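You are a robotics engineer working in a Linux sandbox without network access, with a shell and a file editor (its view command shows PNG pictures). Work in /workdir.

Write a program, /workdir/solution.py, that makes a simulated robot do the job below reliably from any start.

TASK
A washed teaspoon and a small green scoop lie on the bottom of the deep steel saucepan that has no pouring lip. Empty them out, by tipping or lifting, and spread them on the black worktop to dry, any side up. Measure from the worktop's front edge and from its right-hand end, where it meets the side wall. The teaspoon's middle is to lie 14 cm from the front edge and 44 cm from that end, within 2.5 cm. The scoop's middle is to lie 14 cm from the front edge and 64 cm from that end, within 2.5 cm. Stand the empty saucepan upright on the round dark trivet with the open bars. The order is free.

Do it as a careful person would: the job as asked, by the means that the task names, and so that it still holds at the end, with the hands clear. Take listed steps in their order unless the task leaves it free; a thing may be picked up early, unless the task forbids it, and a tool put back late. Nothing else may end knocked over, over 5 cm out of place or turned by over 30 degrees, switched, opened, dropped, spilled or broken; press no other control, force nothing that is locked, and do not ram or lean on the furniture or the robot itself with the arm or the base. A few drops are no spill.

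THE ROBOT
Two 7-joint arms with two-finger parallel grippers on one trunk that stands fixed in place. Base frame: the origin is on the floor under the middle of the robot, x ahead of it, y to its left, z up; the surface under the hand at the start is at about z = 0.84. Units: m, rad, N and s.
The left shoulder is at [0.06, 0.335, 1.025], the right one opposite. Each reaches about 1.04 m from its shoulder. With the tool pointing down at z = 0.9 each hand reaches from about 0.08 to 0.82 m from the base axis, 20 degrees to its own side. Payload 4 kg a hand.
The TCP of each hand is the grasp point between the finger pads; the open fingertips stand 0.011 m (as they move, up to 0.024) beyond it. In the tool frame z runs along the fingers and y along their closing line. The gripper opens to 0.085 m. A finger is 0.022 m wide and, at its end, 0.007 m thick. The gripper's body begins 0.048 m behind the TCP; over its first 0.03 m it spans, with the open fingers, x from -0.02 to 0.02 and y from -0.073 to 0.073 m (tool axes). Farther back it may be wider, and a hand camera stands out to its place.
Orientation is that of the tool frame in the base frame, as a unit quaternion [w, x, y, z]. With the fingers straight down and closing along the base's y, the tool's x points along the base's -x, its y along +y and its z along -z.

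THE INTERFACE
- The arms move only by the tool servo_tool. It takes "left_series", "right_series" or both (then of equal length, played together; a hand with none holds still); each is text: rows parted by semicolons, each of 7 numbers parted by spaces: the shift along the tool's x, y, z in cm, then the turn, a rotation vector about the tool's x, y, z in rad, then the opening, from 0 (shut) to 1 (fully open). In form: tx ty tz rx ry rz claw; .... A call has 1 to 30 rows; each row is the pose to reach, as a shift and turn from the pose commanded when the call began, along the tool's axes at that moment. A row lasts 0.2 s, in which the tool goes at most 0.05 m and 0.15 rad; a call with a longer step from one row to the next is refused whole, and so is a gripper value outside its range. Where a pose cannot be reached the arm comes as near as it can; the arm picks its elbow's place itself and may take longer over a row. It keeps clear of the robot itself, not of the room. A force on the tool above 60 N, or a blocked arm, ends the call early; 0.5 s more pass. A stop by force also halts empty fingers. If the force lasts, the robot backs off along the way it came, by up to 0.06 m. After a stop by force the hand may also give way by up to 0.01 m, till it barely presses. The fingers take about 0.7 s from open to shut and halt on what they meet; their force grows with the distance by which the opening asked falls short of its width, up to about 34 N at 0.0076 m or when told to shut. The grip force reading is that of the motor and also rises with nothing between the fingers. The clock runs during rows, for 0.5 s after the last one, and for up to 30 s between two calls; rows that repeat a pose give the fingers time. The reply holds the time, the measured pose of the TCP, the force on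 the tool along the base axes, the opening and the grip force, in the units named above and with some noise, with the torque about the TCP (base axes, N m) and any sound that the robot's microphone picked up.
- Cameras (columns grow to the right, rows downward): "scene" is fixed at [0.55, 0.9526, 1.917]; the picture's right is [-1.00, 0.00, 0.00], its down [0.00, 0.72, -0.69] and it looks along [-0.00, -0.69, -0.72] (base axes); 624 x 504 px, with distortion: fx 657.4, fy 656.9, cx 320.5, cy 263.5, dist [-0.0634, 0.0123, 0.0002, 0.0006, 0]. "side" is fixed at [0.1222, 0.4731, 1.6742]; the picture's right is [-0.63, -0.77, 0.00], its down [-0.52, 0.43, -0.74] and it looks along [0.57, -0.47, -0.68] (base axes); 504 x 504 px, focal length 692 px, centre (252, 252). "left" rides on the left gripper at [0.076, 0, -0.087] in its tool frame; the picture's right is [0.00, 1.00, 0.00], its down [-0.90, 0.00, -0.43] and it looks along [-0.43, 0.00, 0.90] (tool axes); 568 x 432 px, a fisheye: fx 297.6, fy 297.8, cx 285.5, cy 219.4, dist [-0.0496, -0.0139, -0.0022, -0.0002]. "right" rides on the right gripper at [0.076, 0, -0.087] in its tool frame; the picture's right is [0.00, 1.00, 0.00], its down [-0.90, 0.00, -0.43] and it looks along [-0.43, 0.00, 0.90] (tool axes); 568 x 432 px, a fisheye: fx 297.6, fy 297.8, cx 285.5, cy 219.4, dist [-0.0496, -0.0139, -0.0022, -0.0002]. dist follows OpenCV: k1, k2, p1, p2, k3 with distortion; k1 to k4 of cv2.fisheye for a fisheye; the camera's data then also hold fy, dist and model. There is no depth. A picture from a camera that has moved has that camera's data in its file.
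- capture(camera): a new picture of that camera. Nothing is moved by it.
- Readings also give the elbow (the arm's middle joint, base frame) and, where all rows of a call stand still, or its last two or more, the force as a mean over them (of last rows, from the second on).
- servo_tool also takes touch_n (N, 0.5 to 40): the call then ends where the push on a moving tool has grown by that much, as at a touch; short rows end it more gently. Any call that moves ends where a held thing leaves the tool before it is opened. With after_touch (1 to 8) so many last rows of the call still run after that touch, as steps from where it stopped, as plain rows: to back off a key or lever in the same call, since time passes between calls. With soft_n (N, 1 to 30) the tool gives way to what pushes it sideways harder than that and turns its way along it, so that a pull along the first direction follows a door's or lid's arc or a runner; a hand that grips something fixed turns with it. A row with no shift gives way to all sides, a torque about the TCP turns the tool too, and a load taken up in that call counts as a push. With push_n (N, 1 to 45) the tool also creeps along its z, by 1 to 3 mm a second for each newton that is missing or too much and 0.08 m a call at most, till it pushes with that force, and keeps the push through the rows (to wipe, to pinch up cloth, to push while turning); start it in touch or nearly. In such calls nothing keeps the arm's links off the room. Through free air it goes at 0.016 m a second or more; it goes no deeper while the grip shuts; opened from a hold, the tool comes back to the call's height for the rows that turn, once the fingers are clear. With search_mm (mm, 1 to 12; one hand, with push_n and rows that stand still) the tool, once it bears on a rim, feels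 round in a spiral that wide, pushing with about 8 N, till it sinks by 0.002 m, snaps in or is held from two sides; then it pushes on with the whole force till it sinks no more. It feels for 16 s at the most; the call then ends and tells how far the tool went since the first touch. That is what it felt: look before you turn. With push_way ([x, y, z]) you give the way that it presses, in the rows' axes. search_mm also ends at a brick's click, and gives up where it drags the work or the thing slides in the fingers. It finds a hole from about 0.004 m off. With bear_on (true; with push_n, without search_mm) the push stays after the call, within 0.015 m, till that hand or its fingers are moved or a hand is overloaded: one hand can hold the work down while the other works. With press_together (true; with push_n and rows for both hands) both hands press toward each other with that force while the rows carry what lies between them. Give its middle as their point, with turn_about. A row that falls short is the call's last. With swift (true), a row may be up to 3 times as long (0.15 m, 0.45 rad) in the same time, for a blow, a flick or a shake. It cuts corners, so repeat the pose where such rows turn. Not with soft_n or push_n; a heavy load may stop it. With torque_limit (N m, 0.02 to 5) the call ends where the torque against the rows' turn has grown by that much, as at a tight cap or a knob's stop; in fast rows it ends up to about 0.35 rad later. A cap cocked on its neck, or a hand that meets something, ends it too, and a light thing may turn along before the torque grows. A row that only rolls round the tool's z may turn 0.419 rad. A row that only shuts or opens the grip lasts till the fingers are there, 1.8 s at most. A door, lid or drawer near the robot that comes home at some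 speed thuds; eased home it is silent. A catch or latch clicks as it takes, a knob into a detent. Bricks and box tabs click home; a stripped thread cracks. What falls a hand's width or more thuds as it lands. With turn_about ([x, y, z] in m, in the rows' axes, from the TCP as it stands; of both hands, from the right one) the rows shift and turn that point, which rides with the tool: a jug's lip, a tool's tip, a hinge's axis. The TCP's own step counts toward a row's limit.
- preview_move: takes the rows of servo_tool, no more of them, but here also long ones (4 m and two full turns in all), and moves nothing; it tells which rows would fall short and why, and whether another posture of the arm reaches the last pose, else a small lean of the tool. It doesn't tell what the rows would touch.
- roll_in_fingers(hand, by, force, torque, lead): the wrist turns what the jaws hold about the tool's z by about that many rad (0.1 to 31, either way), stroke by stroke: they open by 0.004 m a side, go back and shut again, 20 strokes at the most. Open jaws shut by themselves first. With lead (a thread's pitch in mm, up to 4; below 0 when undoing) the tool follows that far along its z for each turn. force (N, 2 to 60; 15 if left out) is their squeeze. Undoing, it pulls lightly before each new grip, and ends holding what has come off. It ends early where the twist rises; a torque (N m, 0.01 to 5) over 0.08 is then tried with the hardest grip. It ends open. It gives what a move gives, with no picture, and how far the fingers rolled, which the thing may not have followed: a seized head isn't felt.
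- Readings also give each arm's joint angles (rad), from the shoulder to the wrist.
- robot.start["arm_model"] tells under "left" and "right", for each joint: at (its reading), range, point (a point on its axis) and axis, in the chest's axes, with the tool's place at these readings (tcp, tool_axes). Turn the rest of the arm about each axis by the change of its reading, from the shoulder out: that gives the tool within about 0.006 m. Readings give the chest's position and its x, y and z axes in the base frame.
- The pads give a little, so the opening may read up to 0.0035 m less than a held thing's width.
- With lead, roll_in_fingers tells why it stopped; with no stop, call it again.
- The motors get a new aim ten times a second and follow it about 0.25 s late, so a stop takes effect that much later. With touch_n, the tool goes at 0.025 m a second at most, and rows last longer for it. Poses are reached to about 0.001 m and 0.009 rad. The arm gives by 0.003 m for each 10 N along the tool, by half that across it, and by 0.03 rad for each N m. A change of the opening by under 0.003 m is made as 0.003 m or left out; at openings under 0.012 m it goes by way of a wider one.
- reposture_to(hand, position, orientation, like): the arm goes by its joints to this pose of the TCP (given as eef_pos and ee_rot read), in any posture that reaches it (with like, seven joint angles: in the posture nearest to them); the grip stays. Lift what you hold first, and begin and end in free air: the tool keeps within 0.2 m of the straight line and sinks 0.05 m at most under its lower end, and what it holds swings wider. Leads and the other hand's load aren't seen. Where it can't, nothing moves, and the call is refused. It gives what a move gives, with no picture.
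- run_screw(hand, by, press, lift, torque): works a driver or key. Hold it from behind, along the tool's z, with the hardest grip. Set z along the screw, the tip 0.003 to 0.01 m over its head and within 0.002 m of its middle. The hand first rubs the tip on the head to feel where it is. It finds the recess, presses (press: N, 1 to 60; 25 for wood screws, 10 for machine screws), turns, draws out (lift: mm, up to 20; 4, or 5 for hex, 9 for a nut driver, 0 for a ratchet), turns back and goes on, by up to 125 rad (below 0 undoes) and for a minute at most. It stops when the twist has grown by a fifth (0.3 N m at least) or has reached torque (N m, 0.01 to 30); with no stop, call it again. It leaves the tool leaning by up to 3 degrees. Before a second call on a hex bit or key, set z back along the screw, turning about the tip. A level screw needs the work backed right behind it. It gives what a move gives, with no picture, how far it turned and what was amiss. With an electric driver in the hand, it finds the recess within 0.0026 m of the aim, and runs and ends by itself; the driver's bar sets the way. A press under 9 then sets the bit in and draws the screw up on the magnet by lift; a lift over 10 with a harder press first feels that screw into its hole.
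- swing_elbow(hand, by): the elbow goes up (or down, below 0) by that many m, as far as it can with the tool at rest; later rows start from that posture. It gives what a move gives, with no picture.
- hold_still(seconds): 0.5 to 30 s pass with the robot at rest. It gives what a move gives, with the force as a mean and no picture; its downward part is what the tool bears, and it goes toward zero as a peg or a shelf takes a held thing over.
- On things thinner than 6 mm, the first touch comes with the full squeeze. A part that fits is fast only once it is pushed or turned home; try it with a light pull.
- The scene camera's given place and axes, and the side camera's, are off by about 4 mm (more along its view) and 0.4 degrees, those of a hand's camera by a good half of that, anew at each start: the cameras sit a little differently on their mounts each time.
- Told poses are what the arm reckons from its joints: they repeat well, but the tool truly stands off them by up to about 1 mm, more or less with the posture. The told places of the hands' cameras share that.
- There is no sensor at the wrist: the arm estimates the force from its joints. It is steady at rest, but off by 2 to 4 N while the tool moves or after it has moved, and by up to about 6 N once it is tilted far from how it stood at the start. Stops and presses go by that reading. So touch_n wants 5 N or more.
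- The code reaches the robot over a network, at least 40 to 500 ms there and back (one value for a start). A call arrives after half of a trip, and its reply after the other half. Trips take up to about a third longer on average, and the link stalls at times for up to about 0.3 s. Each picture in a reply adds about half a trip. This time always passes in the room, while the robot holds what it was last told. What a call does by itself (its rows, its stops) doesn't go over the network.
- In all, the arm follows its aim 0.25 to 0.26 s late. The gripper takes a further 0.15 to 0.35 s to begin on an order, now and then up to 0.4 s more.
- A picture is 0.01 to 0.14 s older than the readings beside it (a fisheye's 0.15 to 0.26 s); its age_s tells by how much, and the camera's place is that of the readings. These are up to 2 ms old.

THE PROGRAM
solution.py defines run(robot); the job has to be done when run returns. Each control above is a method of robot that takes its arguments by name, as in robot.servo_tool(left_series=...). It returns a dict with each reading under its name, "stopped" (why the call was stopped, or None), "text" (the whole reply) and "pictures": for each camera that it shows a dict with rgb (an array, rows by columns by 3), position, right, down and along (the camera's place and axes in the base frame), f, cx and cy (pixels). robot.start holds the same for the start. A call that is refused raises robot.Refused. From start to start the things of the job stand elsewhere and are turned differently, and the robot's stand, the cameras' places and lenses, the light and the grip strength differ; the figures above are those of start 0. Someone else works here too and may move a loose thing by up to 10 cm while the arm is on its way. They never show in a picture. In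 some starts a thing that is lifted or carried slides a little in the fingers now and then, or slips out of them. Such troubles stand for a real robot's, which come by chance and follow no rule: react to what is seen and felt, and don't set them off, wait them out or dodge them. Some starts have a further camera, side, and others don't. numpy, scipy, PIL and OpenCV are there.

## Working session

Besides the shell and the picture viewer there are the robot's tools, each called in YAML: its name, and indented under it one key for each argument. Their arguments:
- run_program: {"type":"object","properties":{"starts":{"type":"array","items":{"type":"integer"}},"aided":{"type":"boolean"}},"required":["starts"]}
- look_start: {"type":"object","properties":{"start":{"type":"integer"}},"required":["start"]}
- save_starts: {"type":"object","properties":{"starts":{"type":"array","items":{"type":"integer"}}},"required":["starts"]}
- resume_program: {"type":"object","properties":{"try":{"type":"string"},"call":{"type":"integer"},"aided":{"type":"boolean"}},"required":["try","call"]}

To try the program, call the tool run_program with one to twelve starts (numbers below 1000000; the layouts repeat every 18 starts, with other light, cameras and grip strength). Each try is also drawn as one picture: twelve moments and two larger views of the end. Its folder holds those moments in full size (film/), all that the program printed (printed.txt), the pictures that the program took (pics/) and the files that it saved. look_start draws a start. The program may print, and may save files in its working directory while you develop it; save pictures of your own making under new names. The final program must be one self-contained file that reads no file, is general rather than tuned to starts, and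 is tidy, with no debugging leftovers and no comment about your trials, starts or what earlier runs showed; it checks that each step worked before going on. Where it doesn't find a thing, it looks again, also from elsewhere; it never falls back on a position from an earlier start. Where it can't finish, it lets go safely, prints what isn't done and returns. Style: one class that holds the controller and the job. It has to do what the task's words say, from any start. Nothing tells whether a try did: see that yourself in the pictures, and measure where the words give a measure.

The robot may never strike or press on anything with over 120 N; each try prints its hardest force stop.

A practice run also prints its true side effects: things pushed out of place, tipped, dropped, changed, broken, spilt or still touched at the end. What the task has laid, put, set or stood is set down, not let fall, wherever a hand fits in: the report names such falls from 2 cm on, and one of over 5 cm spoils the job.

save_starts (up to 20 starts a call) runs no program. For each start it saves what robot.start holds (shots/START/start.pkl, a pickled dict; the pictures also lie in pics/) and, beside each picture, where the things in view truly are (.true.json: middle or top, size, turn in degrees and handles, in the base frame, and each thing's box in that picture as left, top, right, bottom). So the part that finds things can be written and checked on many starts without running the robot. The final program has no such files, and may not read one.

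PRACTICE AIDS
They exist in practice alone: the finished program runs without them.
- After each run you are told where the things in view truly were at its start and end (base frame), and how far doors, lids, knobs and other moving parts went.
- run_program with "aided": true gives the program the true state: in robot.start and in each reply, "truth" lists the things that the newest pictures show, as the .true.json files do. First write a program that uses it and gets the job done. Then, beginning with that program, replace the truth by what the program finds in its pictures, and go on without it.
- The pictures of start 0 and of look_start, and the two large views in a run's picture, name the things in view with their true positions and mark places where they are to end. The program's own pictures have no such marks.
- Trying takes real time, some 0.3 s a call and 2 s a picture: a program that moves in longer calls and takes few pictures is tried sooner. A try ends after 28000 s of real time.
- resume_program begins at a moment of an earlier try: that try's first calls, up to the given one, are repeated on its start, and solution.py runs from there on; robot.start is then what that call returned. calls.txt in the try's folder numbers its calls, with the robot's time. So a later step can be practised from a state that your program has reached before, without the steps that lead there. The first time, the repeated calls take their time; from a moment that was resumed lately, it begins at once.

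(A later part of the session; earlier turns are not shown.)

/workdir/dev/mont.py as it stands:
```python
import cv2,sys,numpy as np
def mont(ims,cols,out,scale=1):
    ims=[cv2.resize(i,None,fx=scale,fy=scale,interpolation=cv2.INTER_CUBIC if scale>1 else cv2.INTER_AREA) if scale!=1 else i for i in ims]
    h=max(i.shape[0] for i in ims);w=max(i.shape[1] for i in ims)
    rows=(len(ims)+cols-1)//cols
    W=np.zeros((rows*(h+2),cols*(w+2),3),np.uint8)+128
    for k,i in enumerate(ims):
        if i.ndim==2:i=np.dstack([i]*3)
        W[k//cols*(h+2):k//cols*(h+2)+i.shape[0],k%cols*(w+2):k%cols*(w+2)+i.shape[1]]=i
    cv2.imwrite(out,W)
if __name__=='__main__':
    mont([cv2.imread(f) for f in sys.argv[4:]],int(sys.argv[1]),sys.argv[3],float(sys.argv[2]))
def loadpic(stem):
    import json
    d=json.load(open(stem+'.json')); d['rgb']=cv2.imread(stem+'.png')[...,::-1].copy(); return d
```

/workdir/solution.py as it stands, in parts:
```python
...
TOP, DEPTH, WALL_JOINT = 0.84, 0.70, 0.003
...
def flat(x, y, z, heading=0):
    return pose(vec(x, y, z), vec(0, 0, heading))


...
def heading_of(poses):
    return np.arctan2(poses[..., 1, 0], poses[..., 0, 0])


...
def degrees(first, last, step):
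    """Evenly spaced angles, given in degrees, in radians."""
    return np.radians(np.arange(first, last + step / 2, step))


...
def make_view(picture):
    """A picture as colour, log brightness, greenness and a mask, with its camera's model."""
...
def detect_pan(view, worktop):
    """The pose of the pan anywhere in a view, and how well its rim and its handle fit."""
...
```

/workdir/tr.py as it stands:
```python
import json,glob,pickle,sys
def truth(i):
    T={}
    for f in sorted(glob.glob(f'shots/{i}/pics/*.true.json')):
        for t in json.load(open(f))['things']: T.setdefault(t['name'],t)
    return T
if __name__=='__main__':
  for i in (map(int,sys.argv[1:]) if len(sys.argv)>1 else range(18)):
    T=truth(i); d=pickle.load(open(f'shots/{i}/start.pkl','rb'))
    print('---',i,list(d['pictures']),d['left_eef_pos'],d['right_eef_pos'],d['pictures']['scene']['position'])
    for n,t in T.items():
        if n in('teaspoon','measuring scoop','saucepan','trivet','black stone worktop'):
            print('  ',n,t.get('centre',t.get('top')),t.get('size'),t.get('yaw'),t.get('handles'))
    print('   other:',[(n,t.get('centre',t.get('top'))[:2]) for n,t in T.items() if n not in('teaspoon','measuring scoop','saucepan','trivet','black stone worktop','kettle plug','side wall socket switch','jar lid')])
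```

View /workdir/runs/022_start103/film.png

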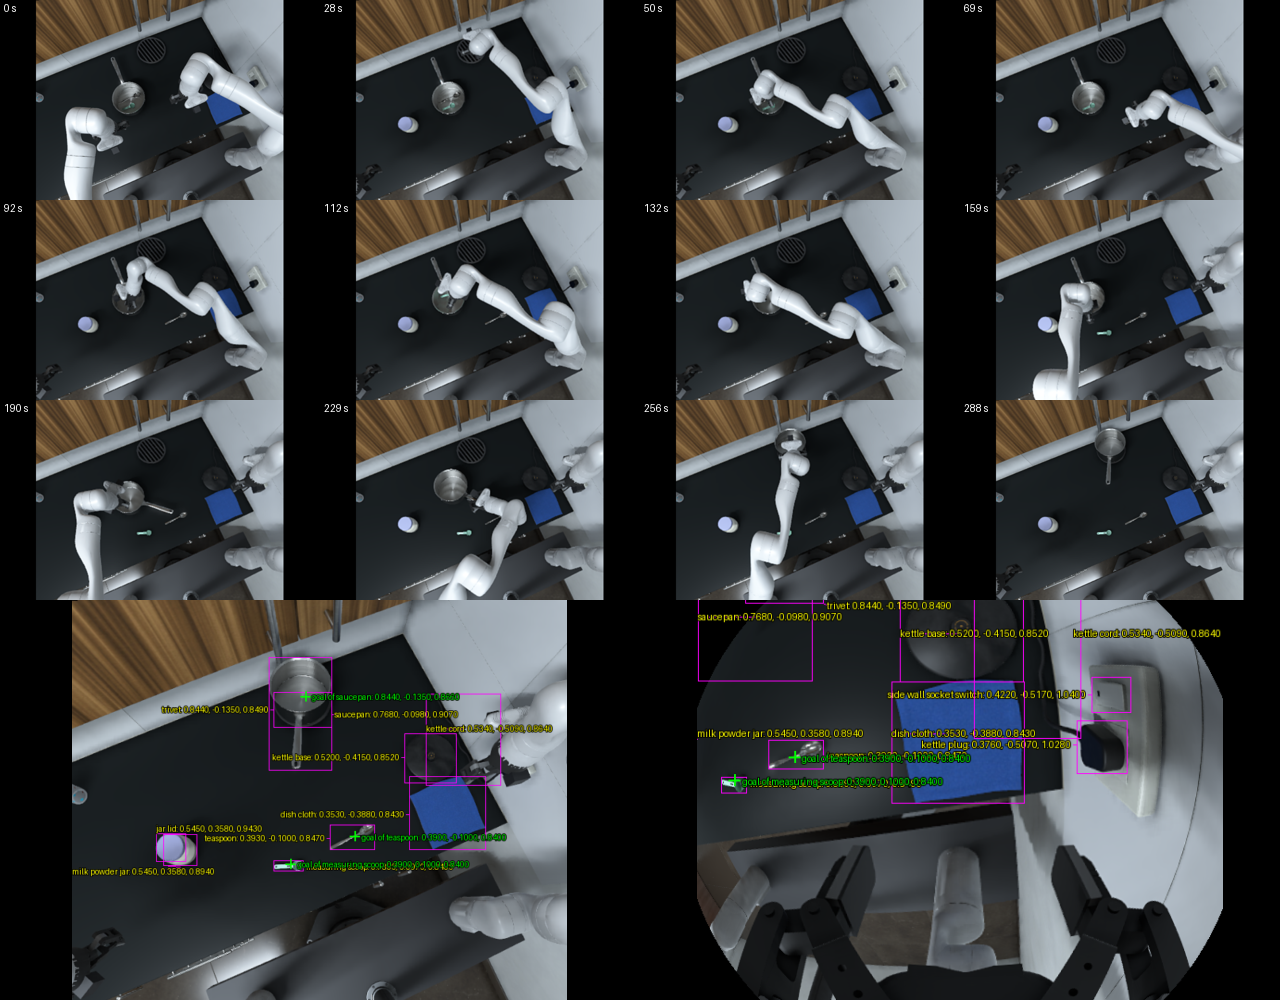

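```bash
cd /workdir && python3 -c "
import cv2,numpy as np
ims=[cv2.imread(f'runs/022_start103/pics/{n}_right.png') for n in ('036','040','054','058')]
cv2.imwrite('/tmp/m.png',np.vstack([np.hstack(ims[:2]),np.hstack(ims[2:])]))
"; sed -n 1,60p dev/tail.py
```

```text
import pickle, sys, time, traceback
np.set_printoptions(precision=3, suppress=True, linewidth=220)
USE_TRUTH = __USE_TRUTH__
TRUE_NAMES = {"pan": "saucepan", "trivet": "trivet", "teaspoon": "teaspoon", "scoop": "measuring scoop"}


def true_pose(name, t):
    yaw = np.radians(t["yaw"])
    if name == "pan":
        return flat(*t["centre"][:2], t["foot_top_z"][0], yaw) @ shift(-0.083)
    if name == "trivet":
        return flat(*t["centre"][:2], t["foot_top_z"][1], yaw)
    h = np.array(t["handles"][0]) - t["centre"]
    return flat(*t["centre"][:2], t["foot_top_z"][0], np.arctan2(h[1], h[0]))


class Spy:
    def __init__(s, robot):
        s.r = robot; s.start = robot.start; s.Refused = robot.Refused; s.n = 0; s.truth = {}; s.fresh = {}; s.clock = 0
        s.note(robot.start)
    def note(s, rep):
        if rep.get("truth") is not None and rep.get("pictures"):
            s.fresh = {t["name"]: t for t in rep["truth"]}; s.truth.update(s.fresh)
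        s.clock = rep.get("clock", s.clock)
    def __getattr__(s, k):
        def call(**kw):
            s.n += 1
            try:
                rep = getattr(s.r, k)(**kw)
            except s.Refused as x:
                say(f"#{s.n} REFUSED {k} {x}"); raise
            s.note(rep)
            h = kw.get("hand") or ("left" if "left_series" in kw else "right")
            if k != "capture":
                extra = [l for l in rep["text"].split("\n") if not l.startswith(("left_", "right_", "chest", "clock", "left joints", "right joints", "stopped"))]
                LOG.append(f"#{s.n} t{s.clock:.1f} {k[:5]} {h[0]} {kw.get('touch_n','')} p{np.array(rep[h+'_eef_pos'])} F{np.array(rep[h+'_wrist_force']).round(1)} M{np.array(rep[h+'_moment']).round(2)} w{rep[h+'_width']} g{rep[h+'_grip_force']} q{np.array(rep[h+'_joint angles']).round(2)} {(rep['stopped'] or '')[:70]} {extra or ''}")
                if rep["stopped"] and not kw.get("touch_n"): say(f"#{s.n} STOP {rep['stopped']}")
            return rep
        return call


LOG, SHOTS_LOG = [], []
def say(t): LOG.append("> " + t)


class DevJob(SaucepanJob):
    def snap(s, cam):
        v = super().snap(cam); v["n"] = s.robot.n
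        SHOTS_LOG.append(dict(n=s.robot.n, cam=cam, width=s.width(cam) if cam in HANDS else None, truth=dict(s.robot.fresh), places=dict(s.places), worktop=s.worktop, why=sys._getframe(1).f_code.co_name + "/" + sys._getframe(2).f_code.co_name))
        LOG.append(f"#{s.robot.n} snap {cam} {SHOTS_LOG[-1]['why']} eye{v['place']} " + " ".join(f"{k}{np.array(s.robot.fresh[m]['centre'])}y{s.robot.fresh[m]['yaw']}t{s.robot.fresh[m]['tilt']}" for k, m in TRUE_NAMES.items() if m in s.robot.fresh))
        return v
    def detect(s, name, view, *a):
        found, sure = super().detect(name, view, *a); t = s.robot.fresh.get(TRUE_NAMES[name]); err = None
        if t and found is not None:
            D = np.linalg.inv(true_pose(name, t)) @ found; err = np.r_[D[:3, 3] * 1000, np.degrees(heading_of(D))].round(0)
        LOG.append(f"   detect {name} #{view.get('n')} {None if found is None else found[:3, 3]} sure {sure} err {err}")
        if USE_TRUTH and "n" in view:
            if t is None or (a and name in GOALS and apart(true_pose(name, t), a[0]) > (a[1] if len(a) > 1 else 0.09) + 0.04): return None, False
```

View /tmp/m.png

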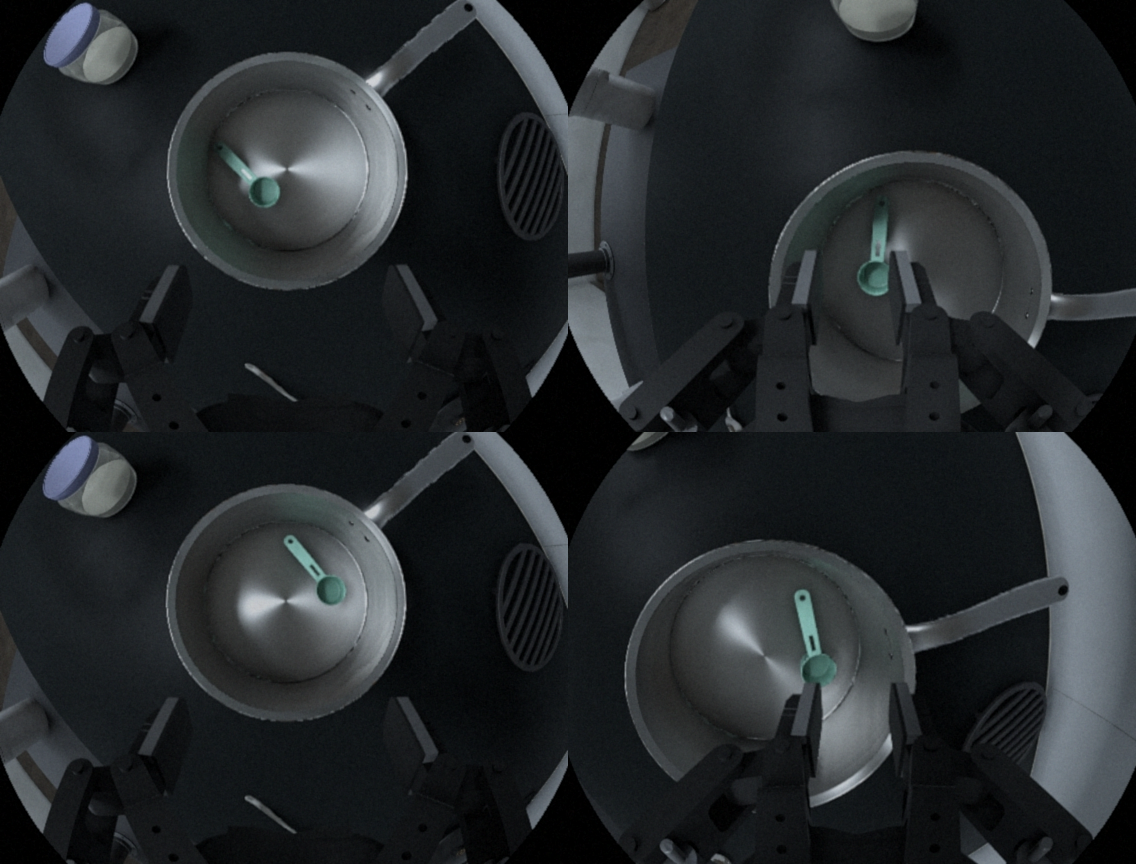

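run_program:
  starts: [100,101,102,104,105,107,108,109]

```text
start 100: the program ran to its end; ended at 230 s after 109 calls; force stops 0; side effects: none; picture: runs/023_start100/film.png
truly, at the start (base frame, m): teaspoon middle [0.71, 0.15, 0.852], turned -90.0 degrees; black stone worktop top [0.69, 0.4, 0.84], turned -90.0 degrees; measuring scoop middle [0.66, 0.176, 0.854], turned -90.0 degrees; saucepan middle [0.773, 0.15, 0.889], turned 0.0 degrees; trivet middle [0.96, -0.186, 0.849], turned -3.0 degrees; kettle plug middle [0.476, -0.457, 1.028], turned -180.0 degrees; side wall socket switch middle [0.522, -0.467, 1.04], turned to 0.0 degrees (shut 0.0, open 10.0); dish cloth middle [0.453, -0.337, 0.843], its own corners [[0.369, -0.248, 0.843], [0.364, -0.416, 0.843], [0.532, -0.424, 0.844], [0.537, -0.255, 0.843]], 100% lying open; kettle base middle [0.62, -0.365, 0.852], turned -28.0 degrees; kettle cord middle [0.634, -0.458, 0.864]
truly, at the end (base frame, m): teaspoon middle [0.492, -0.05, 0.847], turned -89.0 degrees; black stone worktop top [0.69, 0.4, 0.84], turned -90.0 degrees; measuring scoop middle [0.494, 0.149, 0.849], turned -91.0 degrees; saucepan middle [0.871, -0.201, 0.907], turned -170.0 degrees; trivet middle [0.96, -0.186, 0.849], turned -3.0 degrees; kettle plug middle [0.476, -0.457, 1.028], turned -180.0 degrees; side wall socket switch middle [0.522, -0.467, 1.04], turned to 0.0 degrees (shut 0.0, open 10.0); dish cloth middle [0.453, -0.337, 0.843], its own corners [[0.369, -0.248, 0.843], [0.364, -0.416, 0.843], [0.532, -0.424, 0.844], [0.537, -0.255, 0.843]], 100% lying open; jar lid middle [0.645, 0.408, 0.943], turned -90.0 degrees; kettle base middle [0.62, -0.365, 0.852], turned -28.0 degrees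; kettle cord middle [0.634, -0.458, 0.864]; milk powder jar middle [0.645, 0.408, 0.894], turned -90.0 degrees
truly, parts that move: side wall socket switch turns from 0 (shut) to 10 (open) degrees: 0 at the start, 0 to 0 on the way, 0 at the end; top drawer slides from 0 (shut) to 567 (open) mm: 0 at the start, 0 to 0 on the way, 0 at the end; second drawer slides from 0 (shut) to 567 (open) mm: 0 at the start, 0 to 0 on the way, 0 at the end; left food cupboard door turns from 0 (shut) to 108 (open) degrees: 0 at the start, 0 to 0 on the way, 0 at the end
All is in place.

start 101: the program ran to its end; ended at 423 s after 175 calls; force stops 0; side effects: none; picture: runs/023_start101/film.png
truly, at the start (base frame, m): teaspoon middle [0.71, 0.15, 0.852], turned -90.0 degrees; black stone worktop top [0.69, 0.4, 0.84], turned -90.0 degrees; measuring scoop middle [0.66, 0.176, 0.854], turned -90.0 degrees; saucepan middle [0.773, 0.15, 0.889], turned 0.0 degrees; trivet middle [0.883, -0.148, 0.849], turned 148.0 degrees; jar lid middle [0.645, 0.408, 0.943], turned -90.0 degrees; kettle plug middle [0.476, -0.457, 1.028], turned 180.0 degrees; side wall socket switch middle [0.522, -0.467, 1.04], turned to 0.0 degrees (shut 0.0, open 10.0); dish cloth middle [0.453, -0.338, 0.843], its own corners [[0.369, -0.248, 0.843], [0.363, -0.417, 0.843], [0.532, -0.424, 0.844], [0.537, -0.255, 0.843]], 100% lying open; milk powder jar middle [0.645, 0.408, 0.894], turned -90.0 degrees
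truly, at the end (base frame, m): teaspoon middle [0.499, -0.05, 0.847], turned -88.0 degrees; black stone worktop top [0.69, 0.4, 0.84], turned -90.0 degrees; measuring scoop middle [0.501, 0.152, 0.849], turned -91.0 degrees; saucepan middle [0.802, -0.126, 0.907], turned 165.0 degrees; trivet middle [0.883, -0.148, 0.849], turned 148.0 degrees; kettle plug middle [0.476, -0.457, 1.028], turned 180.0 degrees; side wall socket switch middle [0.522, -0.467, 1.04], turned to 0.0 degrees (shut 0.0, open 10.0); dish cloth middle [0.453, -0.338, 0.843], its own corners [[0.369, -0.248, 0.843], [0.363, -0.417, 0.843], [0.532, -0.424, 0.844], [0.537, -0.255, 0.843]], 100% lying open; jar lid middle [0.645, 0.408, 0.943], turned -90.0 degrees; kettle base middle [0.62, -0.365, 0.852], turned -28.0 degrees; kettle cord middle [0.634, -0.459, 0.864]; milk powder jar middle [0.645, 0.408, 0.894], turned -90.0 degrees
truly, parts that move: side wall socket switch turns from 0 (shut) to 10 (open) degrees: 0 at the start, 0 to 0 on the way, 0 at the end; left food cupboard door turns from 0 (shut) to 108 (open) degrees: 0 at the start, 0 to 0 on the way, 0 at the end
Trouble: the pan is no longer where it was.
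Trouble: the left hand fell short (stopped in row 8 (left hand): the held thing left the tool; the commanded pose is now the measured one).
Trouble: the left hand fell short (stopped in row 8 (left hand): the held thing left the tool; the commanded pose is now the measured one).
All is in place.

start 102: the program ran to its end; ended at 238 s after 99 calls; force stops 0; side effects: none; picture: runs/023_start102/film.png
truly, at the start (base frame, m): teaspoon middle [0.76, 0.15, 0.852], turned -90.0 degrees; black stone worktop top [0.74, 0.4, 0.84], turned -90.0 degrees; measuring scoop middle [0.71, 0.176, 0.854], turned -90.0 degrees; saucepan middle [0.823, 0.15, 0.889], turned 0.0 degrees; trivet middle [0.923, -0.164, 0.849], turned 130.0 degrees; kettle plug middle [0.526, -0.457, 1.028], turned 180.0 degrees; dish cloth middle [0.503, -0.338, 0.843], its own corners [[0.419, -0.248, 0.843], [0.413, -0.417, 0.843], [0.582, -0.424, 0.844], [0.587, -0.255, 0.843]], 100% lying open; side wall socket switch middle [0.572, -0.467, 1.04], turned to 0.0 degrees (shut 0.0, open 10.0); jar lid middle [0.695, 0.408, 0.943], turned -90.0 degrees; kettle base middle [0.67, -0.365, 0.852], turned -28.0 degrees; milk powder jar middle [0.695, 0.408, 0.894], turned -90.0 degrees
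truly, at the end (base frame, m): teaspoon middle [0.537, -0.051, 0.847], turned -118.0 degrees; black stone worktop top [0.74, 0.4, 0.84], turned -90.0 degrees; measuring scoop middle [0.54, 0.152, 0.849], turned 140.0 degrees; saucepan middle [0.847, -0.204, 0.907], turned -150.0 degrees; trivet middle [0.923, -0.164, 0.849], turned 130.0 degrees; kettle plug middle [0.526, -0.457, 1.028], turned 180.0 degrees; side wall socket switch middle [0.572, -0.467, 1.04], turned to 0.0 degrees (shut 0.0, open 10.0); dish cloth middle [0.503, -0.338, 0.843], its own corners [[0.419, -0.248, 0.843], [0.413, -0.417, 0.843], [0.582, -0.424, 0.844], [0.587, -0.255, 0.843]], 100% lying open; kettle base middle [0.67, -0.365, 0.852], turned -28.0 degrees; jar lid middle [0.695, 0.408, 0.943], turned -90.0 degrees; kettle cord middle [0.684, -0.459, 0.864]
truly, parts that move: side wall socket switch turns from 0 (shut) to 10 (open) degrees: 0 at the start, 0 to 0 on the way, 0 at the end; top drawer slides from 0 (shut) to 567 (open) mm: 0 at the start, 0 to 0 on the way, 0 at the end; left food cupboard door turns from 0 (shut) to 108 (open) degrees: 0 at the start, 0 to 0 on the way, 0 at the end
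All is in place.

start 104: the program ran to its end; ended at 232 s after 103 calls; force stops 0; side effects: none; picture: runs/023_start104/film.png
truly, at the start (base frame, m): teaspoon middle [0.76, 0.1, 0.852], turned -90.0 degrees; black stone worktop top [0.74, 0.35, 0.84], turned -90.0 degrees; measuring scoop middle [0.71, 0.126, 0.854], turned -90.0 degrees; saucepan middle [0.823, 0.1, 0.889], turned 0.0 degrees; trivet middle [0.95, -0.211, 0.849], turned -48.0 degrees; dish cloth middle [0.503, -0.388, 0.843], its own corners [[0.419, -0.298, 0.843], [0.413, -0.467, 0.843], [0.582, -0.474, 0.844], [0.587, -0.305, 0.843]], 100% lying open; kettle plug middle [0.526, -0.507, 1.028], turned 180.0 degrees; side wall socket switch middle [0.572, -0.517, 1.04], turned to 0.0 degrees (shut 0.0, open 10.0); kettle base middle [0.67, -0.415, 0.852], turned -28.0 degrees
truly, at the end (base frame, m): teaspoon middle [0.538, -0.091, 0.847], turned -112.0 degrees; black stone worktop top [0.74, 0.35, 0.84], turned -90.0 degrees; measuring scoop middle [0.537, 0.106, 0.849], turned 134.0 degrees; saucepan middle [0.863, -0.216, 0.907], turned -177.0 degrees; trivet middle [0.95, -0.211, 0.849], turned -48.0 degrees; kettle plug middle [0.526, -0.507, 1.028], turned 180.0 degrees; side wall socket switch middle [0.572, -0.517, 1.04], turned to 0.0 degrees (shut 0.0, open 10.0); dish cloth middle [0.503, -0.388, 0.843], its own corners [[0.419, -0.298, 0.843], [0.413, -0.467, 0.843], [0.582, -0.474, 0.844], [0.587, -0.305, 0.843]], 100% lying open; kettle base middle [0.67, -0.415, 0.852], turned -28.0 degrees; jar lid middle [0.695, 0.358, 0.943], turned -90.0 degrees; kettle cord middle [0.684, -0.509, 0.864]
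truly, parts that move: side wall socket switch turns from 0 (shut) to 10 (open) degrees: 0 at the start, 0 to 0 on the way, 0 at the end; top drawer slides from 0 (shut) to 567 (open) mm: 0 at the start, 0 to 0 on the way, 0 at the end; left food cupboard door turns from 0 (shut) to 108 (open) degrees: 0 at the start, 0 to 0 on the way, 0 at the end; second drawer slides from 0 (shut) to 567 (open) mm: 0 at the start, 0 to 0 on the way, 0 at the end
All is in place.

start 105: the program ran to its end; ended at 226 s after 94 calls; force stops 0; side effects: none; picture: runs/023_start105/film.png
truly, at the start (base frame, m): teaspoon middle [0.71, 0.15, 0.852], turned -90.0 degrees; black stone worktop top [0.69, 0.4, 0.84], turned -90.0 degrees; measuring scoop middle [0.66, 0.176, 0.854], turned -90.0 degrees; saucepan middle [0.773, 0.15, 0.889], turned 0.0 degrees; trivet middle [0.672, -0.129, 0.849], turned 83.0 degrees; jar lid middle [0.645, 0.408, 0.943], turned -90.0 degrees; kettle plug middle [0.476, -0.457, 1.028], turned -180.0 degrees; dish cloth middle [0.453, -0.337, 0.843], its own corners [[0.369, -0.248, 0.843], [0.364, -0.416, 0.843], [0.532, -0.424, 0.844], [0.537, -0.255, 0.843]], 100% lying open; side wall socket switch middle [0.522, -0.467, 1.04], turned to 0.0 degrees (shut 0.0, open 10.0); milk powder jar middle [0.645, 0.408, 0.894], turned -90.0 degrees; kettle base middle [0.62, -0.365, 0.852], turned -28.0 degrees; kettle cord middle [0.634, -0.458, 0.864]
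truly, at the end (base frame, m): teaspoon middle [0.492, -0.048, 0.847], turned -91.0 degrees; black stone worktop top [0.69, 0.4, 0.84], turned -90.0 degrees; measuring scoop middle [0.493, 0.153, 0.849], turned -89.0 degrees; saucepan middle [0.589, -0.127, 0.907], turned 179.0 degrees; trivet middle [0.672, -0.129, 0.849], turned 83.0 degrees; kettle plug middle [0.476, -0.457, 1.028], turned -180.0 degrees; side wall socket switch middle [0.522, -0.467, 1.04], turned to 0.0 degrees (shut 0.0, open 10.0); dish cloth middle [0.453, -0.337, 0.843], its own corners [[0.369, -0.248, 0.843], [0.364, -0.416, 0.843], [0.532, -0.424, 0.844], [0.537, -0.255, 0.843]], 100% lying open; jar lid middle [0.645, 0.408, 0.943], turned -90.0 degrees; kettle base middle [0.62, -0.365, 0.852], turned -28.0 degrees; kettle cord middle [0.634, -0.458, 0.864]; milk powder jar middle [0.645, 0.408, 0.894], turned -90.0 degrees
truly, parts that move: side wall socket switch turns from 0 (shut) to 10 (open) degrees: 0 at the start, 0 to 0 on the way, 0 at the end; top drawer slides from 0 (shut) to 567 (open) mm: 0 at the start, 0 to 0 on the way, 0 at the end; left food cupboard door turns from 0 (shut) to 108 (open) degrees: 0 at the start, 0 to 0 on the way, 0 at the end
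All is in place.

start 107: the program ran to its end; ended at 272 s after 118 calls; force stops 0; side effects: none; picture: runs/023_start107/film.png
truly, at the start (base frame, m): teaspoon middle [0.71, 0.15, 0.852], turned -90.0 degrees; black stone worktop top [0.69, 0.4, 0.84], turned -90.0 degrees; measuring scoop middle [0.66, 0.176, 0.854], turned -90.0 degrees; saucepan middle [0.773, 0.15, 0.889], turned 0.0 degrees; trivet middle [0.909, -0.187, 0.849], turned 102.0 degrees; kettle plug middle [0.476, -0.457, 1.028], turned 180.0 degrees; side wall socket switch middle [0.522, -0.467, 1.04], turned to 0.0 degrees (shut 0.0, open 10.0); dish cloth middle [0.453, -0.338, 0.843], its own corners [[0.369, -0.248, 0.843], [0.363, -0.417, 0.843], [0.532, -0.424, 0.844], [0.537, -0.255, 0.843]], 100% lying open; jar lid middle [0.645, 0.408, 0.943], turned -90.0 degrees; kettle base middle [0.62, -0.365, 0.852], turned -28.0 degrees; milk powder jar middle [0.645, 0.408, 0.894], turned -90.0 degrees
truly, at the end (base frame, m): teaspoon middle [0.491, -0.053, 0.847], turned -88.0 degrees; black stone worktop top [0.69, 0.4, 0.84], turned -90.0 degrees; measuring scoop middle [0.491, 0.147, 0.849], turned -90.0 degrees; saucepan middle [0.834, -0.195, 0.907], turned -172.0 degrees; trivet middle [0.909, -0.187, 0.849], turned 102.0 degrees; kettle plug middle [0.476, -0.457, 1.028], turned 180.0 degrees; side wall socket switch middle [0.522, -0.467, 1.04], turned to 0.0 degrees (shut 0.0, open 10.0); dish cloth middle [0.453, -0.338, 0.843], its own corners [[0.369, -0.248, 0.843], [0.363, -0.417, 0.843], [0.532, -0.424, 0.844], [0.537, -0.255, 0.843]], 100% lying open; jar lid middle [0.645, 0.408, 0.943], turned -90.0 degrees; kettle base middle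 [0.62, -0.365, 0.852], turned -28.0 degrees; kettle cord middle [0.634, -0.459, 0.864]; milk powder jar middle [0.645, 0.408, 0.894], turned -90.0 degrees
truly, parts that move: side wall socket switch turns from 0 (shut) to 10 (open) degrees: 0 at the start, 0 to 0 on the way, 0 at the end; top drawer slides from 0 (shut) to 567 (open) mm: 0 at the start, 0 to 0 on the way, 0 at the end; second drawer slides from 0 (shut) to 567 (open) mm: 0 at the start, 0 to 0 on the way, 0 at the end; left food cupboard door turns from 0 (shut) to 108 (open) degrees: 0 at the start, 0 to 0 on the way, 0 at the end
All is in place.

start 108: the program ran to its end; ended at 291 s after 134 calls; force stops 0; side effects: none; picture: runs/023_start108/film.png
truly, at the start (base frame, m): teaspoon middle [0.71, 0.15, 0.852], turned -90.0 degrees; black stone worktop top [0.69, 0.4, 0.84], turned -90.0 degrees; measuring scoop middle [0.66, 0.176, 0.854], turned -90.0 degrees; saucepan middle [0.773, 0.15, 0.889], turned 0.0 degrees; trivet middle [0.91, -0.054, 0.849], turned 1.0 degrees; jar lid middle [0.645, 0.408, 0.943], turned -90.0 degrees; milk powder jar middle [0.645, 0.408, 0.894], turned -90.0 degrees; kettle plug middle [0.476, -0.457, 1.028], turned 180.0 degrees; dish cloth middle [0.453, -0.338, 0.843], its own corners [[0.369, -0.248, 0.843], [0.363, -0.417, 0.843], [0.532, -0.424, 0.844], [0.537, -0.255, 0.843]], 100% lying open; side wall socket switch middle [0.522, -0.467, 1.04], turned to 0.0 degrees (shut 0.0, open 10.0)
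truly, at the end (base frame, m): teaspoon middle [0.493, -0.053, 0.847], turned -87.0 degrees; measuring scoop middle [0.5, 0.149, 0.849], turned -91.0 degrees; saucepan middle [0.834, -0.02, 0.907], turned 156.0 degrees; trivet middle [0.91, -0.054, 0.849], turned 1.0 degrees; kettle plug middle [0.476, -0.457, 1.028], turned 180.0 degrees; side wall socket switch middle [0.522, -0.467, 1.04], turned to 0.0 degrees (shut 0.0, open 10.0); dish cloth middle [0.453, -0.338, 0.843], its own corners [[0.369, -0.248, 0.843], [0.363, -0.417, 0.843], [0.532, -0.424, 0.844], [0.537, -0.255, 0.843]], 100% lying open; jar lid middle [0.645, 0.408, 0.943], turned -90.0 degrees; kettle base middle [0.62, -0.365, 0.852], turned -28.0 degrees; kettle cord middle [0.634, -0.459, 0.864]; milk powder jar middle [0.645, 0.408, 0.894], turned -90.0 degrees
truly, parts that move: side wall socket switch turns from 0 (shut) to 10 (open) degrees: 0 at the start, 0 to 0 on the way, 0 at the end; top drawer slides from 0 (shut) to 567 (open) mm: 0 at the start, 0 to 0 on the way, 0 at the end; left food cupboard door turns from 0 (shut) to 108 (open) degrees: 0 at the start, 0 to 0 on the way, 0 at the end
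Trouble: the pan is no longer where it was.
All is in place.

start 109: the program ran to its end; ended at 235 s after 101 calls; force stops 0; side effects: none; picture: runs/023_start109/film.png
truly, at the start (base frame, m): teaspoon middle [0.76, 0.15, 0.852], turned -90.0 degrees; black stone worktop top [0.74, 0.4, 0.84], turned -90.0 degrees; measuring scoop middle [0.71, 0.176, 0.854], turned -90.0 degrees; saucepan middle [0.823, 0.15, 0.889], turned 0.0 degrees; trivet middle [0.991, -0.166, 0.849], turned -34.0 degrees; dish cloth middle [0.503, -0.338, 0.843], its own corners [[0.419, -0.248, 0.843], [0.413, -0.417, 0.843], [0.582, -0.424, 0.844], [0.587, -0.255, 0.843]], 100% lying open; kettle plug middle [0.526, -0.457, 1.028], turned 180.0 degrees; side wall socket switch middle [0.572, -0.467, 1.04], turned to 0.0 degrees (shut 0.0, open 10.0); kettle base middle [0.67, -0.365, 0.852], turned -28.0 degrees
truly, at the end (base frame, m): teaspoon middle [0.536, -0.053, 0.847], turned -111.0 degrees; black stone worktop top [0.74, 0.4, 0.84], turned -90.0 degrees; measuring scoop middle [0.541, 0.148, 0.849], turned 138.0 degrees; saucepan middle [0.909, -0.184, 0.907], turned -167.0 degrees; trivet middle [0.991, -0.166, 0.849], turned -34.0 degrees; kettle plug middle [0.526, -0.457, 1.028], turned 180.0 degrees; side wall socket switch middle [0.572, -0.467, 1.04], turned to 0.0 degrees (shut 0.0, open 10.0); dish cloth middle [0.503, -0.338, 0.843], its own corners [[0.419, -0.248, 0.843], [0.413, -0.417, 0.843], [0.582, -0.424, 0.844], [0.587, -0.255, 0.843]], 100% lying open; jar lid middle [0.695, 0.408, 0.943], turned -90.0 degrees; kettle base middle [0.67, -0.365, 0.852], turned -28.0 degrees; kettle cord middle [0.684, -0.459, 0.864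]
truly, parts that move: side wall socket switch turns from 0 (shut) to 10 (open) degrees: 0 at the start, 0 to 0 on the way, 0 at the end; top drawer slides from 0 (shut) to 567 (open) mm: 0 at the start, 0 to 0 on the way, 0 at the end; second drawer slides from 0 (shut) to 567 (open) mm: 0 at the start, 0 to 0 on the way, 0 at the end; left food cupboard door turns from 0 (shut) to 108 (open) degrees: 0 at the start, 0 to 0 on the way, 0 at the end
All is in place.
```

```bash
cd /workdir && for s in 101 108; do ls runs/023_start$s/pics | grep png | tr '\n' ' '; echo; awk '{printf "%s:%s:%s ", $1,$2,substr($4,1,4)}' runs/023_start$s/calls.txt; echo; done
```

```text
000_left.png 000_right.png 000_scene.png 000_side.png 005_right.png 007_right.png 011_left.png 015_left.png 032_left.png 035_left.png 039_left.png 056_left.png 059_left.png 063_right.png 068_left.png 070_left.png 086_left.png 089_right.png 093_right.png 098_left.png 100_left.png 105_right.png 110_left.png 112_left.png 120_left.png 124_left.png 126_left.png 136_left.png 140_right.png 144_left.png 147_left.png 150_left.png 161_left.png 164_left.png 169_left.png 172_left.png 175_left.png 177_left.png 179_left.png 181_left.png 183_left.png 186_left.png 188_left.png 190_left.png 199_left.png 203_left.png 207_left.png 210_left.png 
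1:13.9:repo 2:22.2:repo 3:22.5:capt 4:25.7:repo 5:26.0:capt 6:29.9:repo 7:32.3:repo 8:32.6:capt 9:40.7:repo 10:42.5:serv 11:42.8:capt 12:50.4:serv 13:52.9:serv 14:53.9:serv 15:54.9:serv 16:56.5:serv 17:58.9:serv 18:63.5:serv 19:66.6:serv 20:68.0:serv 21:70.1:serv 22:72.0:repo 23:73.8:serv 24:74.1:capt 25:79.4:repo 26:79.8:capt 27:84.4:repo 28:86.1:serv 29:86.4:capt 30:91.9:serv 31:94.3:serv 32:95.3:serv 33:96.3:serv 34:98.1:serv 35:100.5:serv 36:103.8:serv 37:107.0:serv 38:108.4:serv 39:110.6:serv 40:112.9:repo 41:114.5:serv 42:114.8:capt 43:117.8:repo 44:118.1:capt 45:122.5:repo 46:125.9:repo 47:126.2:capt 48:130.5:repo 49:137.8:repo 50:139.4:serv 51:139.7:capt 52:143.8:serv 53:144.1:capt 54:146.0:serv 55:147.7:serv 56:154.6:serv 57:158.4:serv 58:161.8:serv 59:162.8:serv 60:163.8:serv 61:166.0:serv 62:167.8:serv 63:170.5:repo 64:172.3:serv 65:172.5:capt 66:176.7:repo 67:180.2:repo 68:180.5:capt 69:185.2:repo 70:186.6:serv 71:186.9:capt 72:188.5:hold 73:193.6:repo 74:196.6:repo 75:196.9:capt 76:200.0:repo 77:200.4:capt 78:205.1:repo 79:208.3:repo 80:209.9:serv 81:210.2:capt 82:214.5:repo 83:221.2:repo 84:222.8:serv 85:223.2:capt 86:227.5:serv 87:227.8:capt 88:230.0:serv 89:232.2:serv 90:233.5:hold 91:235.6:serv 92:238.7:repo 93:240.7:serv 94:241.0:capt 95:245.4:repo 96:246.7:serv 97:247.1:capt 98:251.4:serv 99:251.7:capt 100:253.8:serv 101:256.1:serv 102:257.4:hold 103:259.5:serv 104:263.1:repo 105:266.2:repo 106:269.3:repo 107:271.5:serv 108:271.8:capt 109:276.2:repo 110:279.6:repo 111:279.9:capt 112:284.1:repo 113:290.9:repo 114:292.4:serv 115:292.7:capt 116:297.0:serv 117:297.2:capt 118:299.2:serv 119:301.6:serv 120:301.8:capt 121:305.0:serv 122:310.1:serv 123:311.1:serv 124:313.9:serv 125:315.7:serv 126:319.4:repo 127:322.7:repo 128:325.9:repo 129:327.3:serv 130:327.6:capt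 131:332.4:repo 132:332.8:capt 133:338.0:repo 134:341.9:repo 135:345.8:repo 136:347.4:serv 137:347.7:capt 138:351.9:serv 139:352.2:capt 140:354.3:serv 141:356.7:serv 142:357.0:capt 143:359.3:serv 144:359.6:capt 145:361.9:serv 146:362.3:capt 147:365.4:serv 148:365.7:capt 149:368.0:serv 150:368.3:capt 151:370.6:serv 152:370.9:capt 153:373.5:serv 154:373.7:capt 155:376.5:serv 156:376.8:capt 157:381.1:serv 158:382.1:serv 159:383.1:serv 160:386.2:serv 161:388.8:serv 162:392.6:repo 163:394.2:serv 164:394.5:capt 165:398.3:repo 166:400.9:repo 167:403.5:repo 168:403.8:capt 169:407.0:repo 170:408.6:repo 171:410.7:repo 172:410.9:capt 173:416.9:repo 174:417.1:capt 175:422.8:repo 
000_left.png 000_right.png 000_scene.png 000_side.png 005_right.png 007_right.png 011_left.png 015_left.png 032_left.png 035_left.png 039_left.png 056_left.png 059_left.png 061_left.png 068_left.png 070_left.png 085_left.png 087_left.png 093_left.png 098_left.png 100_left.png 103_left.png 109_left.png 111_left.png 114_left.png 122_left.png 126_left.png 128_left.png 131_left.png 135_left.png 137_left.png 139_left.png 141_left.png 143_left.png 146_left.png 148_left.png 156_left.png 158_left.png 160_left.png 163_left.png 
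1:13.5:repo 2:21.6:repo 3:21.7:capt 4:24.6:repo 5:24.7:capt 6:28.8:repo 7:30.9:repo 8:31.0:capt 9:38.7:repo 10:40.3:serv 11:40.4:capt 12:47.7:serv 13:49.9:serv 14:50.7:serv 15:51.5:serv 16:52.8:serv 17:55.0:serv 18:59.4:serv 19:62.4:serv 20:63.5:serv 21:65.5:serv 22:67.3:repo 23:68.9:serv 24:68.9:capt 25:75.0:repo 26:75.0:capt 27:80.2:repo 28:81.6:serv 29:81.7:capt 30:87.1:serv 31:89.3:serv 32:90.1:serv 33:90.8:serv 34:92.2:serv 35:94.4:serv 36:97.4:serv 37:100.3:serv 38:101.7:serv 39:103.9:serv 40:105.9:repo 41:107.3:serv 42:107.4:capt 43:110.2:repo 44:110.3:capt 45:113.7:repo 46:113.8:capt 47:118.2:repo 48:121.2:repo 49:124.3:repo 50:125.7:serv 51:125.7:capt 52:129.5:serv 53:129.6:capt 54:131.2:serv 55:132.6:serv 56:139.3:serv 57:142.9:serv 58:145.9:serv 59:146.7:serv 60:147.5:serv 61:149.4:serv 62:151.0:serv 63:153.5:repo 64:155.2:serv 65:155.3:capt 66:158.7:repo 67:158.8:capt 68:162.7:repo 69:165.5:repo 70:168.3:repo 71:169.5:serv 72:169.6:capt 73:170.9:hold 74:175.2:repo 75:176.3:serv 76:176.4:capt 77:184.3:repo 78:184.4:capt 79:189.3:repo 80:189.4:capt 81:193.8:repo 82:197.1:repo 83:200.4:repo 84:201.7:serv 85:201.8:capt 86:205.8:serv 87:205.9:capt 88:207.7:serv 89:209.8:serv 90:209.9:capt 91:213.5:serv 92:214.1:serv 93:215.7:serv 94:217.3:serv 95:221.0:repo 96:222.2:serv 97:222.2:capt 98:226.6:repo 99:228.2:serv 100:228.2:capt 101:232.0:serv 102:232.1:capt 103:234.1:serv 104:236.4:serv 105:236.5:capt 106:238.4:serv 107:239.6:serv 108:239.6:capt 109:241.8:serv 110:241.9:capt 111:244.8:serv 112:244.9:capt 113:247.8:serv 114:247.8:capt 115:250.7:serv 116:250.7:capt 117:252.9:serv 118:253.0:capt 119:255.0:serv 120:255.1:capt 121:259.4:serv 122:260.2:serv 123:262.4:serv 124:264.9:serv 125:269.6:repo 126:271.0:serv 127:271.1:capt 128:275.6:repo 129:275.6:capt 130:279.6:repo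 131:279.6:capt 132:285.2:repo 133:285.3:capt 134:290.7:repo 
```

View /workdir/runs/023_start101/film.png

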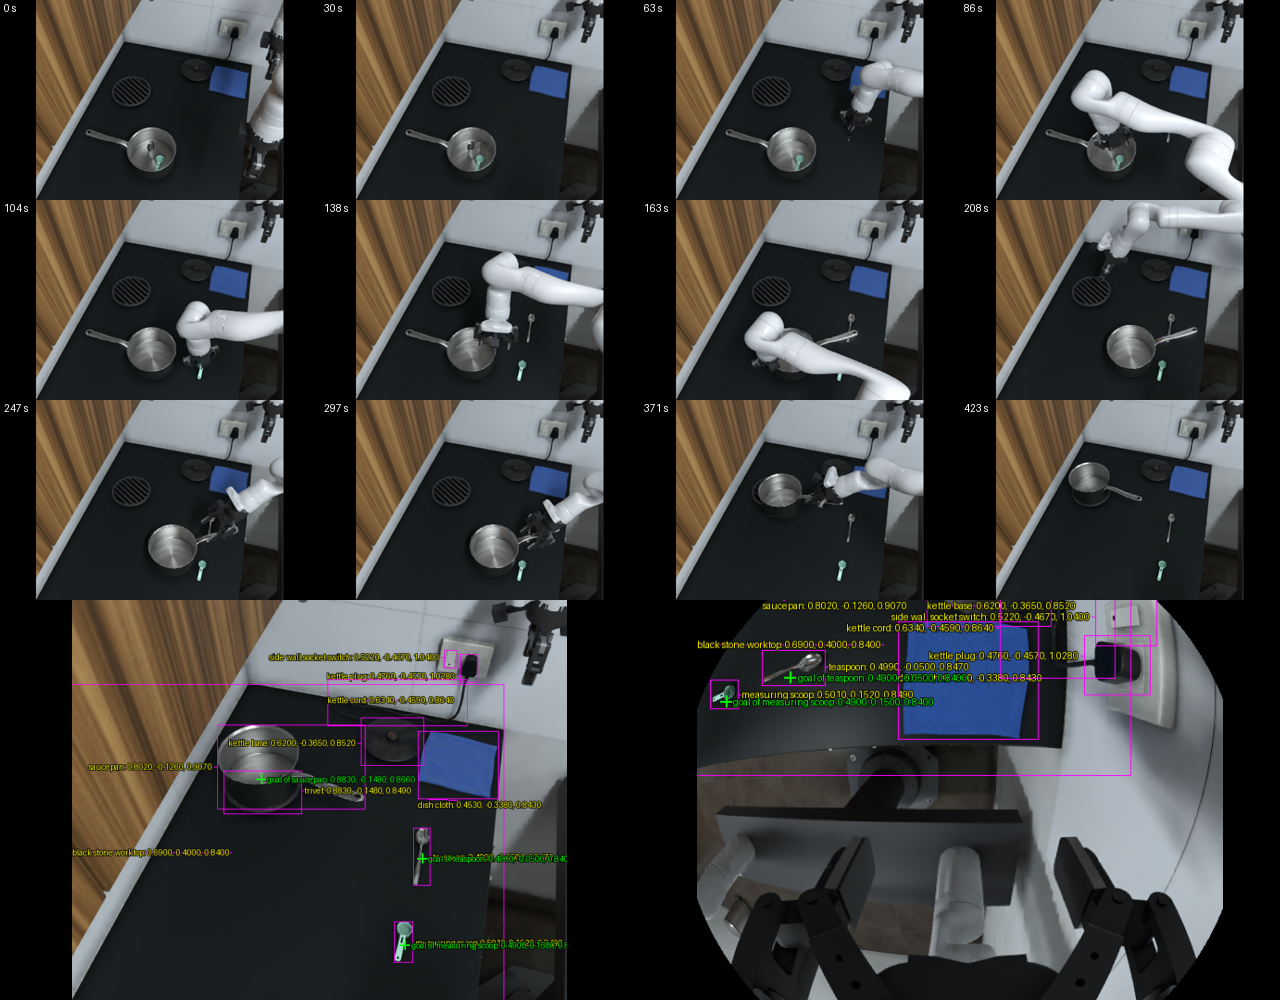

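```bash
cd /workdir && cat dev/harness.py | head -60; cat > /tmp/chk.py <<'E'
import json,sys,cv2,numpy as np
sys.path.insert(0,'/workdir')
from solution import *
np.set_printoptions(precision=3,suppress=True,linewidth=200)
def load(p):
    d=json.load(open(p+'.json')); d['rgb']=cv2.imread(p+'.png')[...,::-1]; return d
for run,wt,names in (('023_start101',flat(0.35,-0.49,TOP),'086_left 089_right 093_right 098_left 100_left 110_left 112_left 120_left 124_left 126_left 136_left 147_left 150_left 161_left 164_left 169_left'.split()),
                     ('023_start108',flat(0.35,-0.49,TOP),'085_left 087_left 093_left 098_left 100_left 103_left 109_left 111_left 114_left 122_left 126_left'.split())):
    for n in names:
        d=load(f'/workdir/runs/{run}/pics/{n}')
        v=make_view(d)
        f,r,h=detect_pan(v,wt)
        print(run,n,f[:3,3],round(np.degrees(heading_of(f))),round(r,2),round(h,2))
E
python3 /tmp/chk.py
```

```text
import sys,pickle,glob,json,time; sys.path.insert(0,'/workdir/dev'); sys.path.insert(0,'/workdir')
for _f in sorted(glob.glob('/workdir/src/[a-y]_*.py')): exec(open(_f).read())
from mont import *
from tr import truth
np.set_printoptions(precision=4,suppress=True,linewidth=200)
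def true_frame(T):
    w=T['black stone worktop']; return flat(*w['top'],np.radians(w['yaw']+90))@shift(-0.34,-0.89)
def true_pan(T):
    p=T['saucepan']; return flat(*p['centre'][:2],p['foot_top_z'][0],np.radians(p['yaw']))@shift(-0.083)
def true_trivet(T):
    p=T['trivet']; return flat(*p['centre'][:2],0.858,np.radians(p['yaw']))
def tool_of(d,h):
    q=d[h+'_ee_rot']; return pose(d[h+'_eef_pos'],Rotation.from_quat([*q[1:],q[0]]).as_rotvec())
def start_views(i,cams=('left','right','scene','side')):
    d=pickle.load(open(f'/workdir/shots/{i}/start.pkl','rb')); V=[]
    for c in cams:
        if c not in d['pictures']: continue
        v=make_view(d['pictures'][c]); v['name']=c
        if c in HANDS: v=without(v,tool_of(d,c),hand_blocks(0.085)[:13],4)
        V.append(v)
    return d,V
def hand_view(stem,opening=0.085):
    p=loadpic(stem); v=make_view(p); v['rgb']=p['rgb']
    if v['fisheye']:
        Rc=np.column_stack([[0,1,0],[-0.9035,0,-0.4286],[-0.4286,0,0.9035]]); T=np.eye(4); T[:3,:3]=v['axes'].T@Rc.T; T[:3,3]=v['place']-T[:3,:3]@CAMERA_PLACE
        v['tool']=T; v=without(v,T,hand_blocks(opening)[:13],4)
    return v
def diff(A,B):
    D=np.linalg.inv(B)@A; return np.r_[D[:3,3]*1000,np.degrees(turn_of(D))].round(1)
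SHOTS=list(range(36))+[52,70]
def draw(im,v,pts,col,r=1):
    px,ok=project(v,pts.reshape(-1,3))
    for p in px[ok]: cv2.circle(im,(int(round(p[0]*4)),int(round(p[1]*4))),r*2,col,-1,cv2.LINE_AA,2)
def gam(rgb,g=0.6): return (255*(np.asarray(rgb)/255.)**g).astype(np.uint8)[...,::-1].copy()
SPOON=np.vstack([s[0] for s in spoon_outlines()]); SCOOP=np.vstack([circle(0.014,0.012,20)-(0.026,0,0),vec(np.linspace(-0.01,0.04,10),0,0.012)])
TRUE_NAMES = {"pan": "saucepan", "trivet": "trivet", "teaspoon": "teaspoon", "scoop": "measuring scoop"}
def true_pose(name, t):
    yaw = np.radians(t["yaw"])
    if name == "pan": return flat(*t["centre"][:2], t["foot_top_z"][0], yaw) @ shift(-0.083)
    if name == "trivet": return flat(*t["centre"][:2], t["foot_top_z"][1], yaw)
    h = np.array(t["handles"][0]) - t["centre"]
    return flat(*t["centre"][:2], t["foot_top_z"][0], np.arctan2(h[1], h[0]))
def run_shots(run):
    L=pickle.load(open(f'/workdir/runs/{run}/log.pkl','rb')); pics=sorted(p for p in glob.glob(f'/workdir/runs/{run}/pics/*.png') if not p.split('/')[-1].startswith('000'))
    for s,p in zip(L['shots'],pics):
        assert p.endswith(s['cam']+'.png'); s['stem']=p[:-4]; s['run']=run
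    return L['shots']
def shot_view(s): return hand_view(s['stem'],min(max(s['width'] or 0,0),0.085))
023_start101 086_left [0.692 0.154 0.843] -148 0.93 0.99
023_start101 089_right [0.618 0.001 0.834] -19 0.33 0.26
023_start101 093_right [0.627 0.121 0.842] -149 0.85 0.36
023_start101 098_left [0.626 0.121 0.843] -149 0.81 0.98
023_start101 100_left [0.624 0.121 0.843] -149 0.92 0.91
023_start101 110_left [0.621 0.119 0.843] -149 0.96 0.85
023_start101 112_left [0.62  0.12  0.842] -150 0.94 0.75
023_start101 120_left [0.621 0.125 0.845] -149 0.85 0.98
023_start101 124_left [0.616 0.117 0.844] -149 0.97 0.76
023_start101 126_left [0.616 0.117 0.842] -149 0.92 0.85
023_start101 136_left [0.614 0.116 0.843] -148 0.87 0.91
023_start101 147_left [0.61  0.115 0.842] -148 0.93 0.79
023_start101 150_left [0.616 0.111 0.839] -140 0.65 0.66
023_start101 161_left [0.614 0.116 0.843] -148 0.88 0.92
023_start101 164_left [0.798 0.002 0.853] -38 0.2 0.41
023_start101 169_left [0.611 0.115 0.843] -147 0.97 0.83
023_start108 085_left [0.684 0.16  0.841] -148 0.94 0.99
023_start108 087_left [0.752 0.014 0.854] -1 0.25 0.48
023_start108 093_left [0.665 0.242 0.841] -151 0.77 0.69
023_start108 098_left [0.667 0.245 0.842] -150 0.83 0.75
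023_start108 100_left [0.67  0.25  0.841] -149 0.96 0.97
023_start108 103_left [0.965 0.083 0.852] 123 0.26 0.32
023_start108 109_left [0.67  0.245 0.838] -149 0.82 0.78
023_start108 111_left [0.665 0.245 0.839] -149 0.68 0.79
023_start108 114_left [0.66  0.246 0.839] -138 0.65 0.65
023_start108 122_left [0.668 0.246 0.841] -148 0.91 0.85
023_start108 126_left [0.666 0.247 0.84 ] -147 0.78 0.76
```

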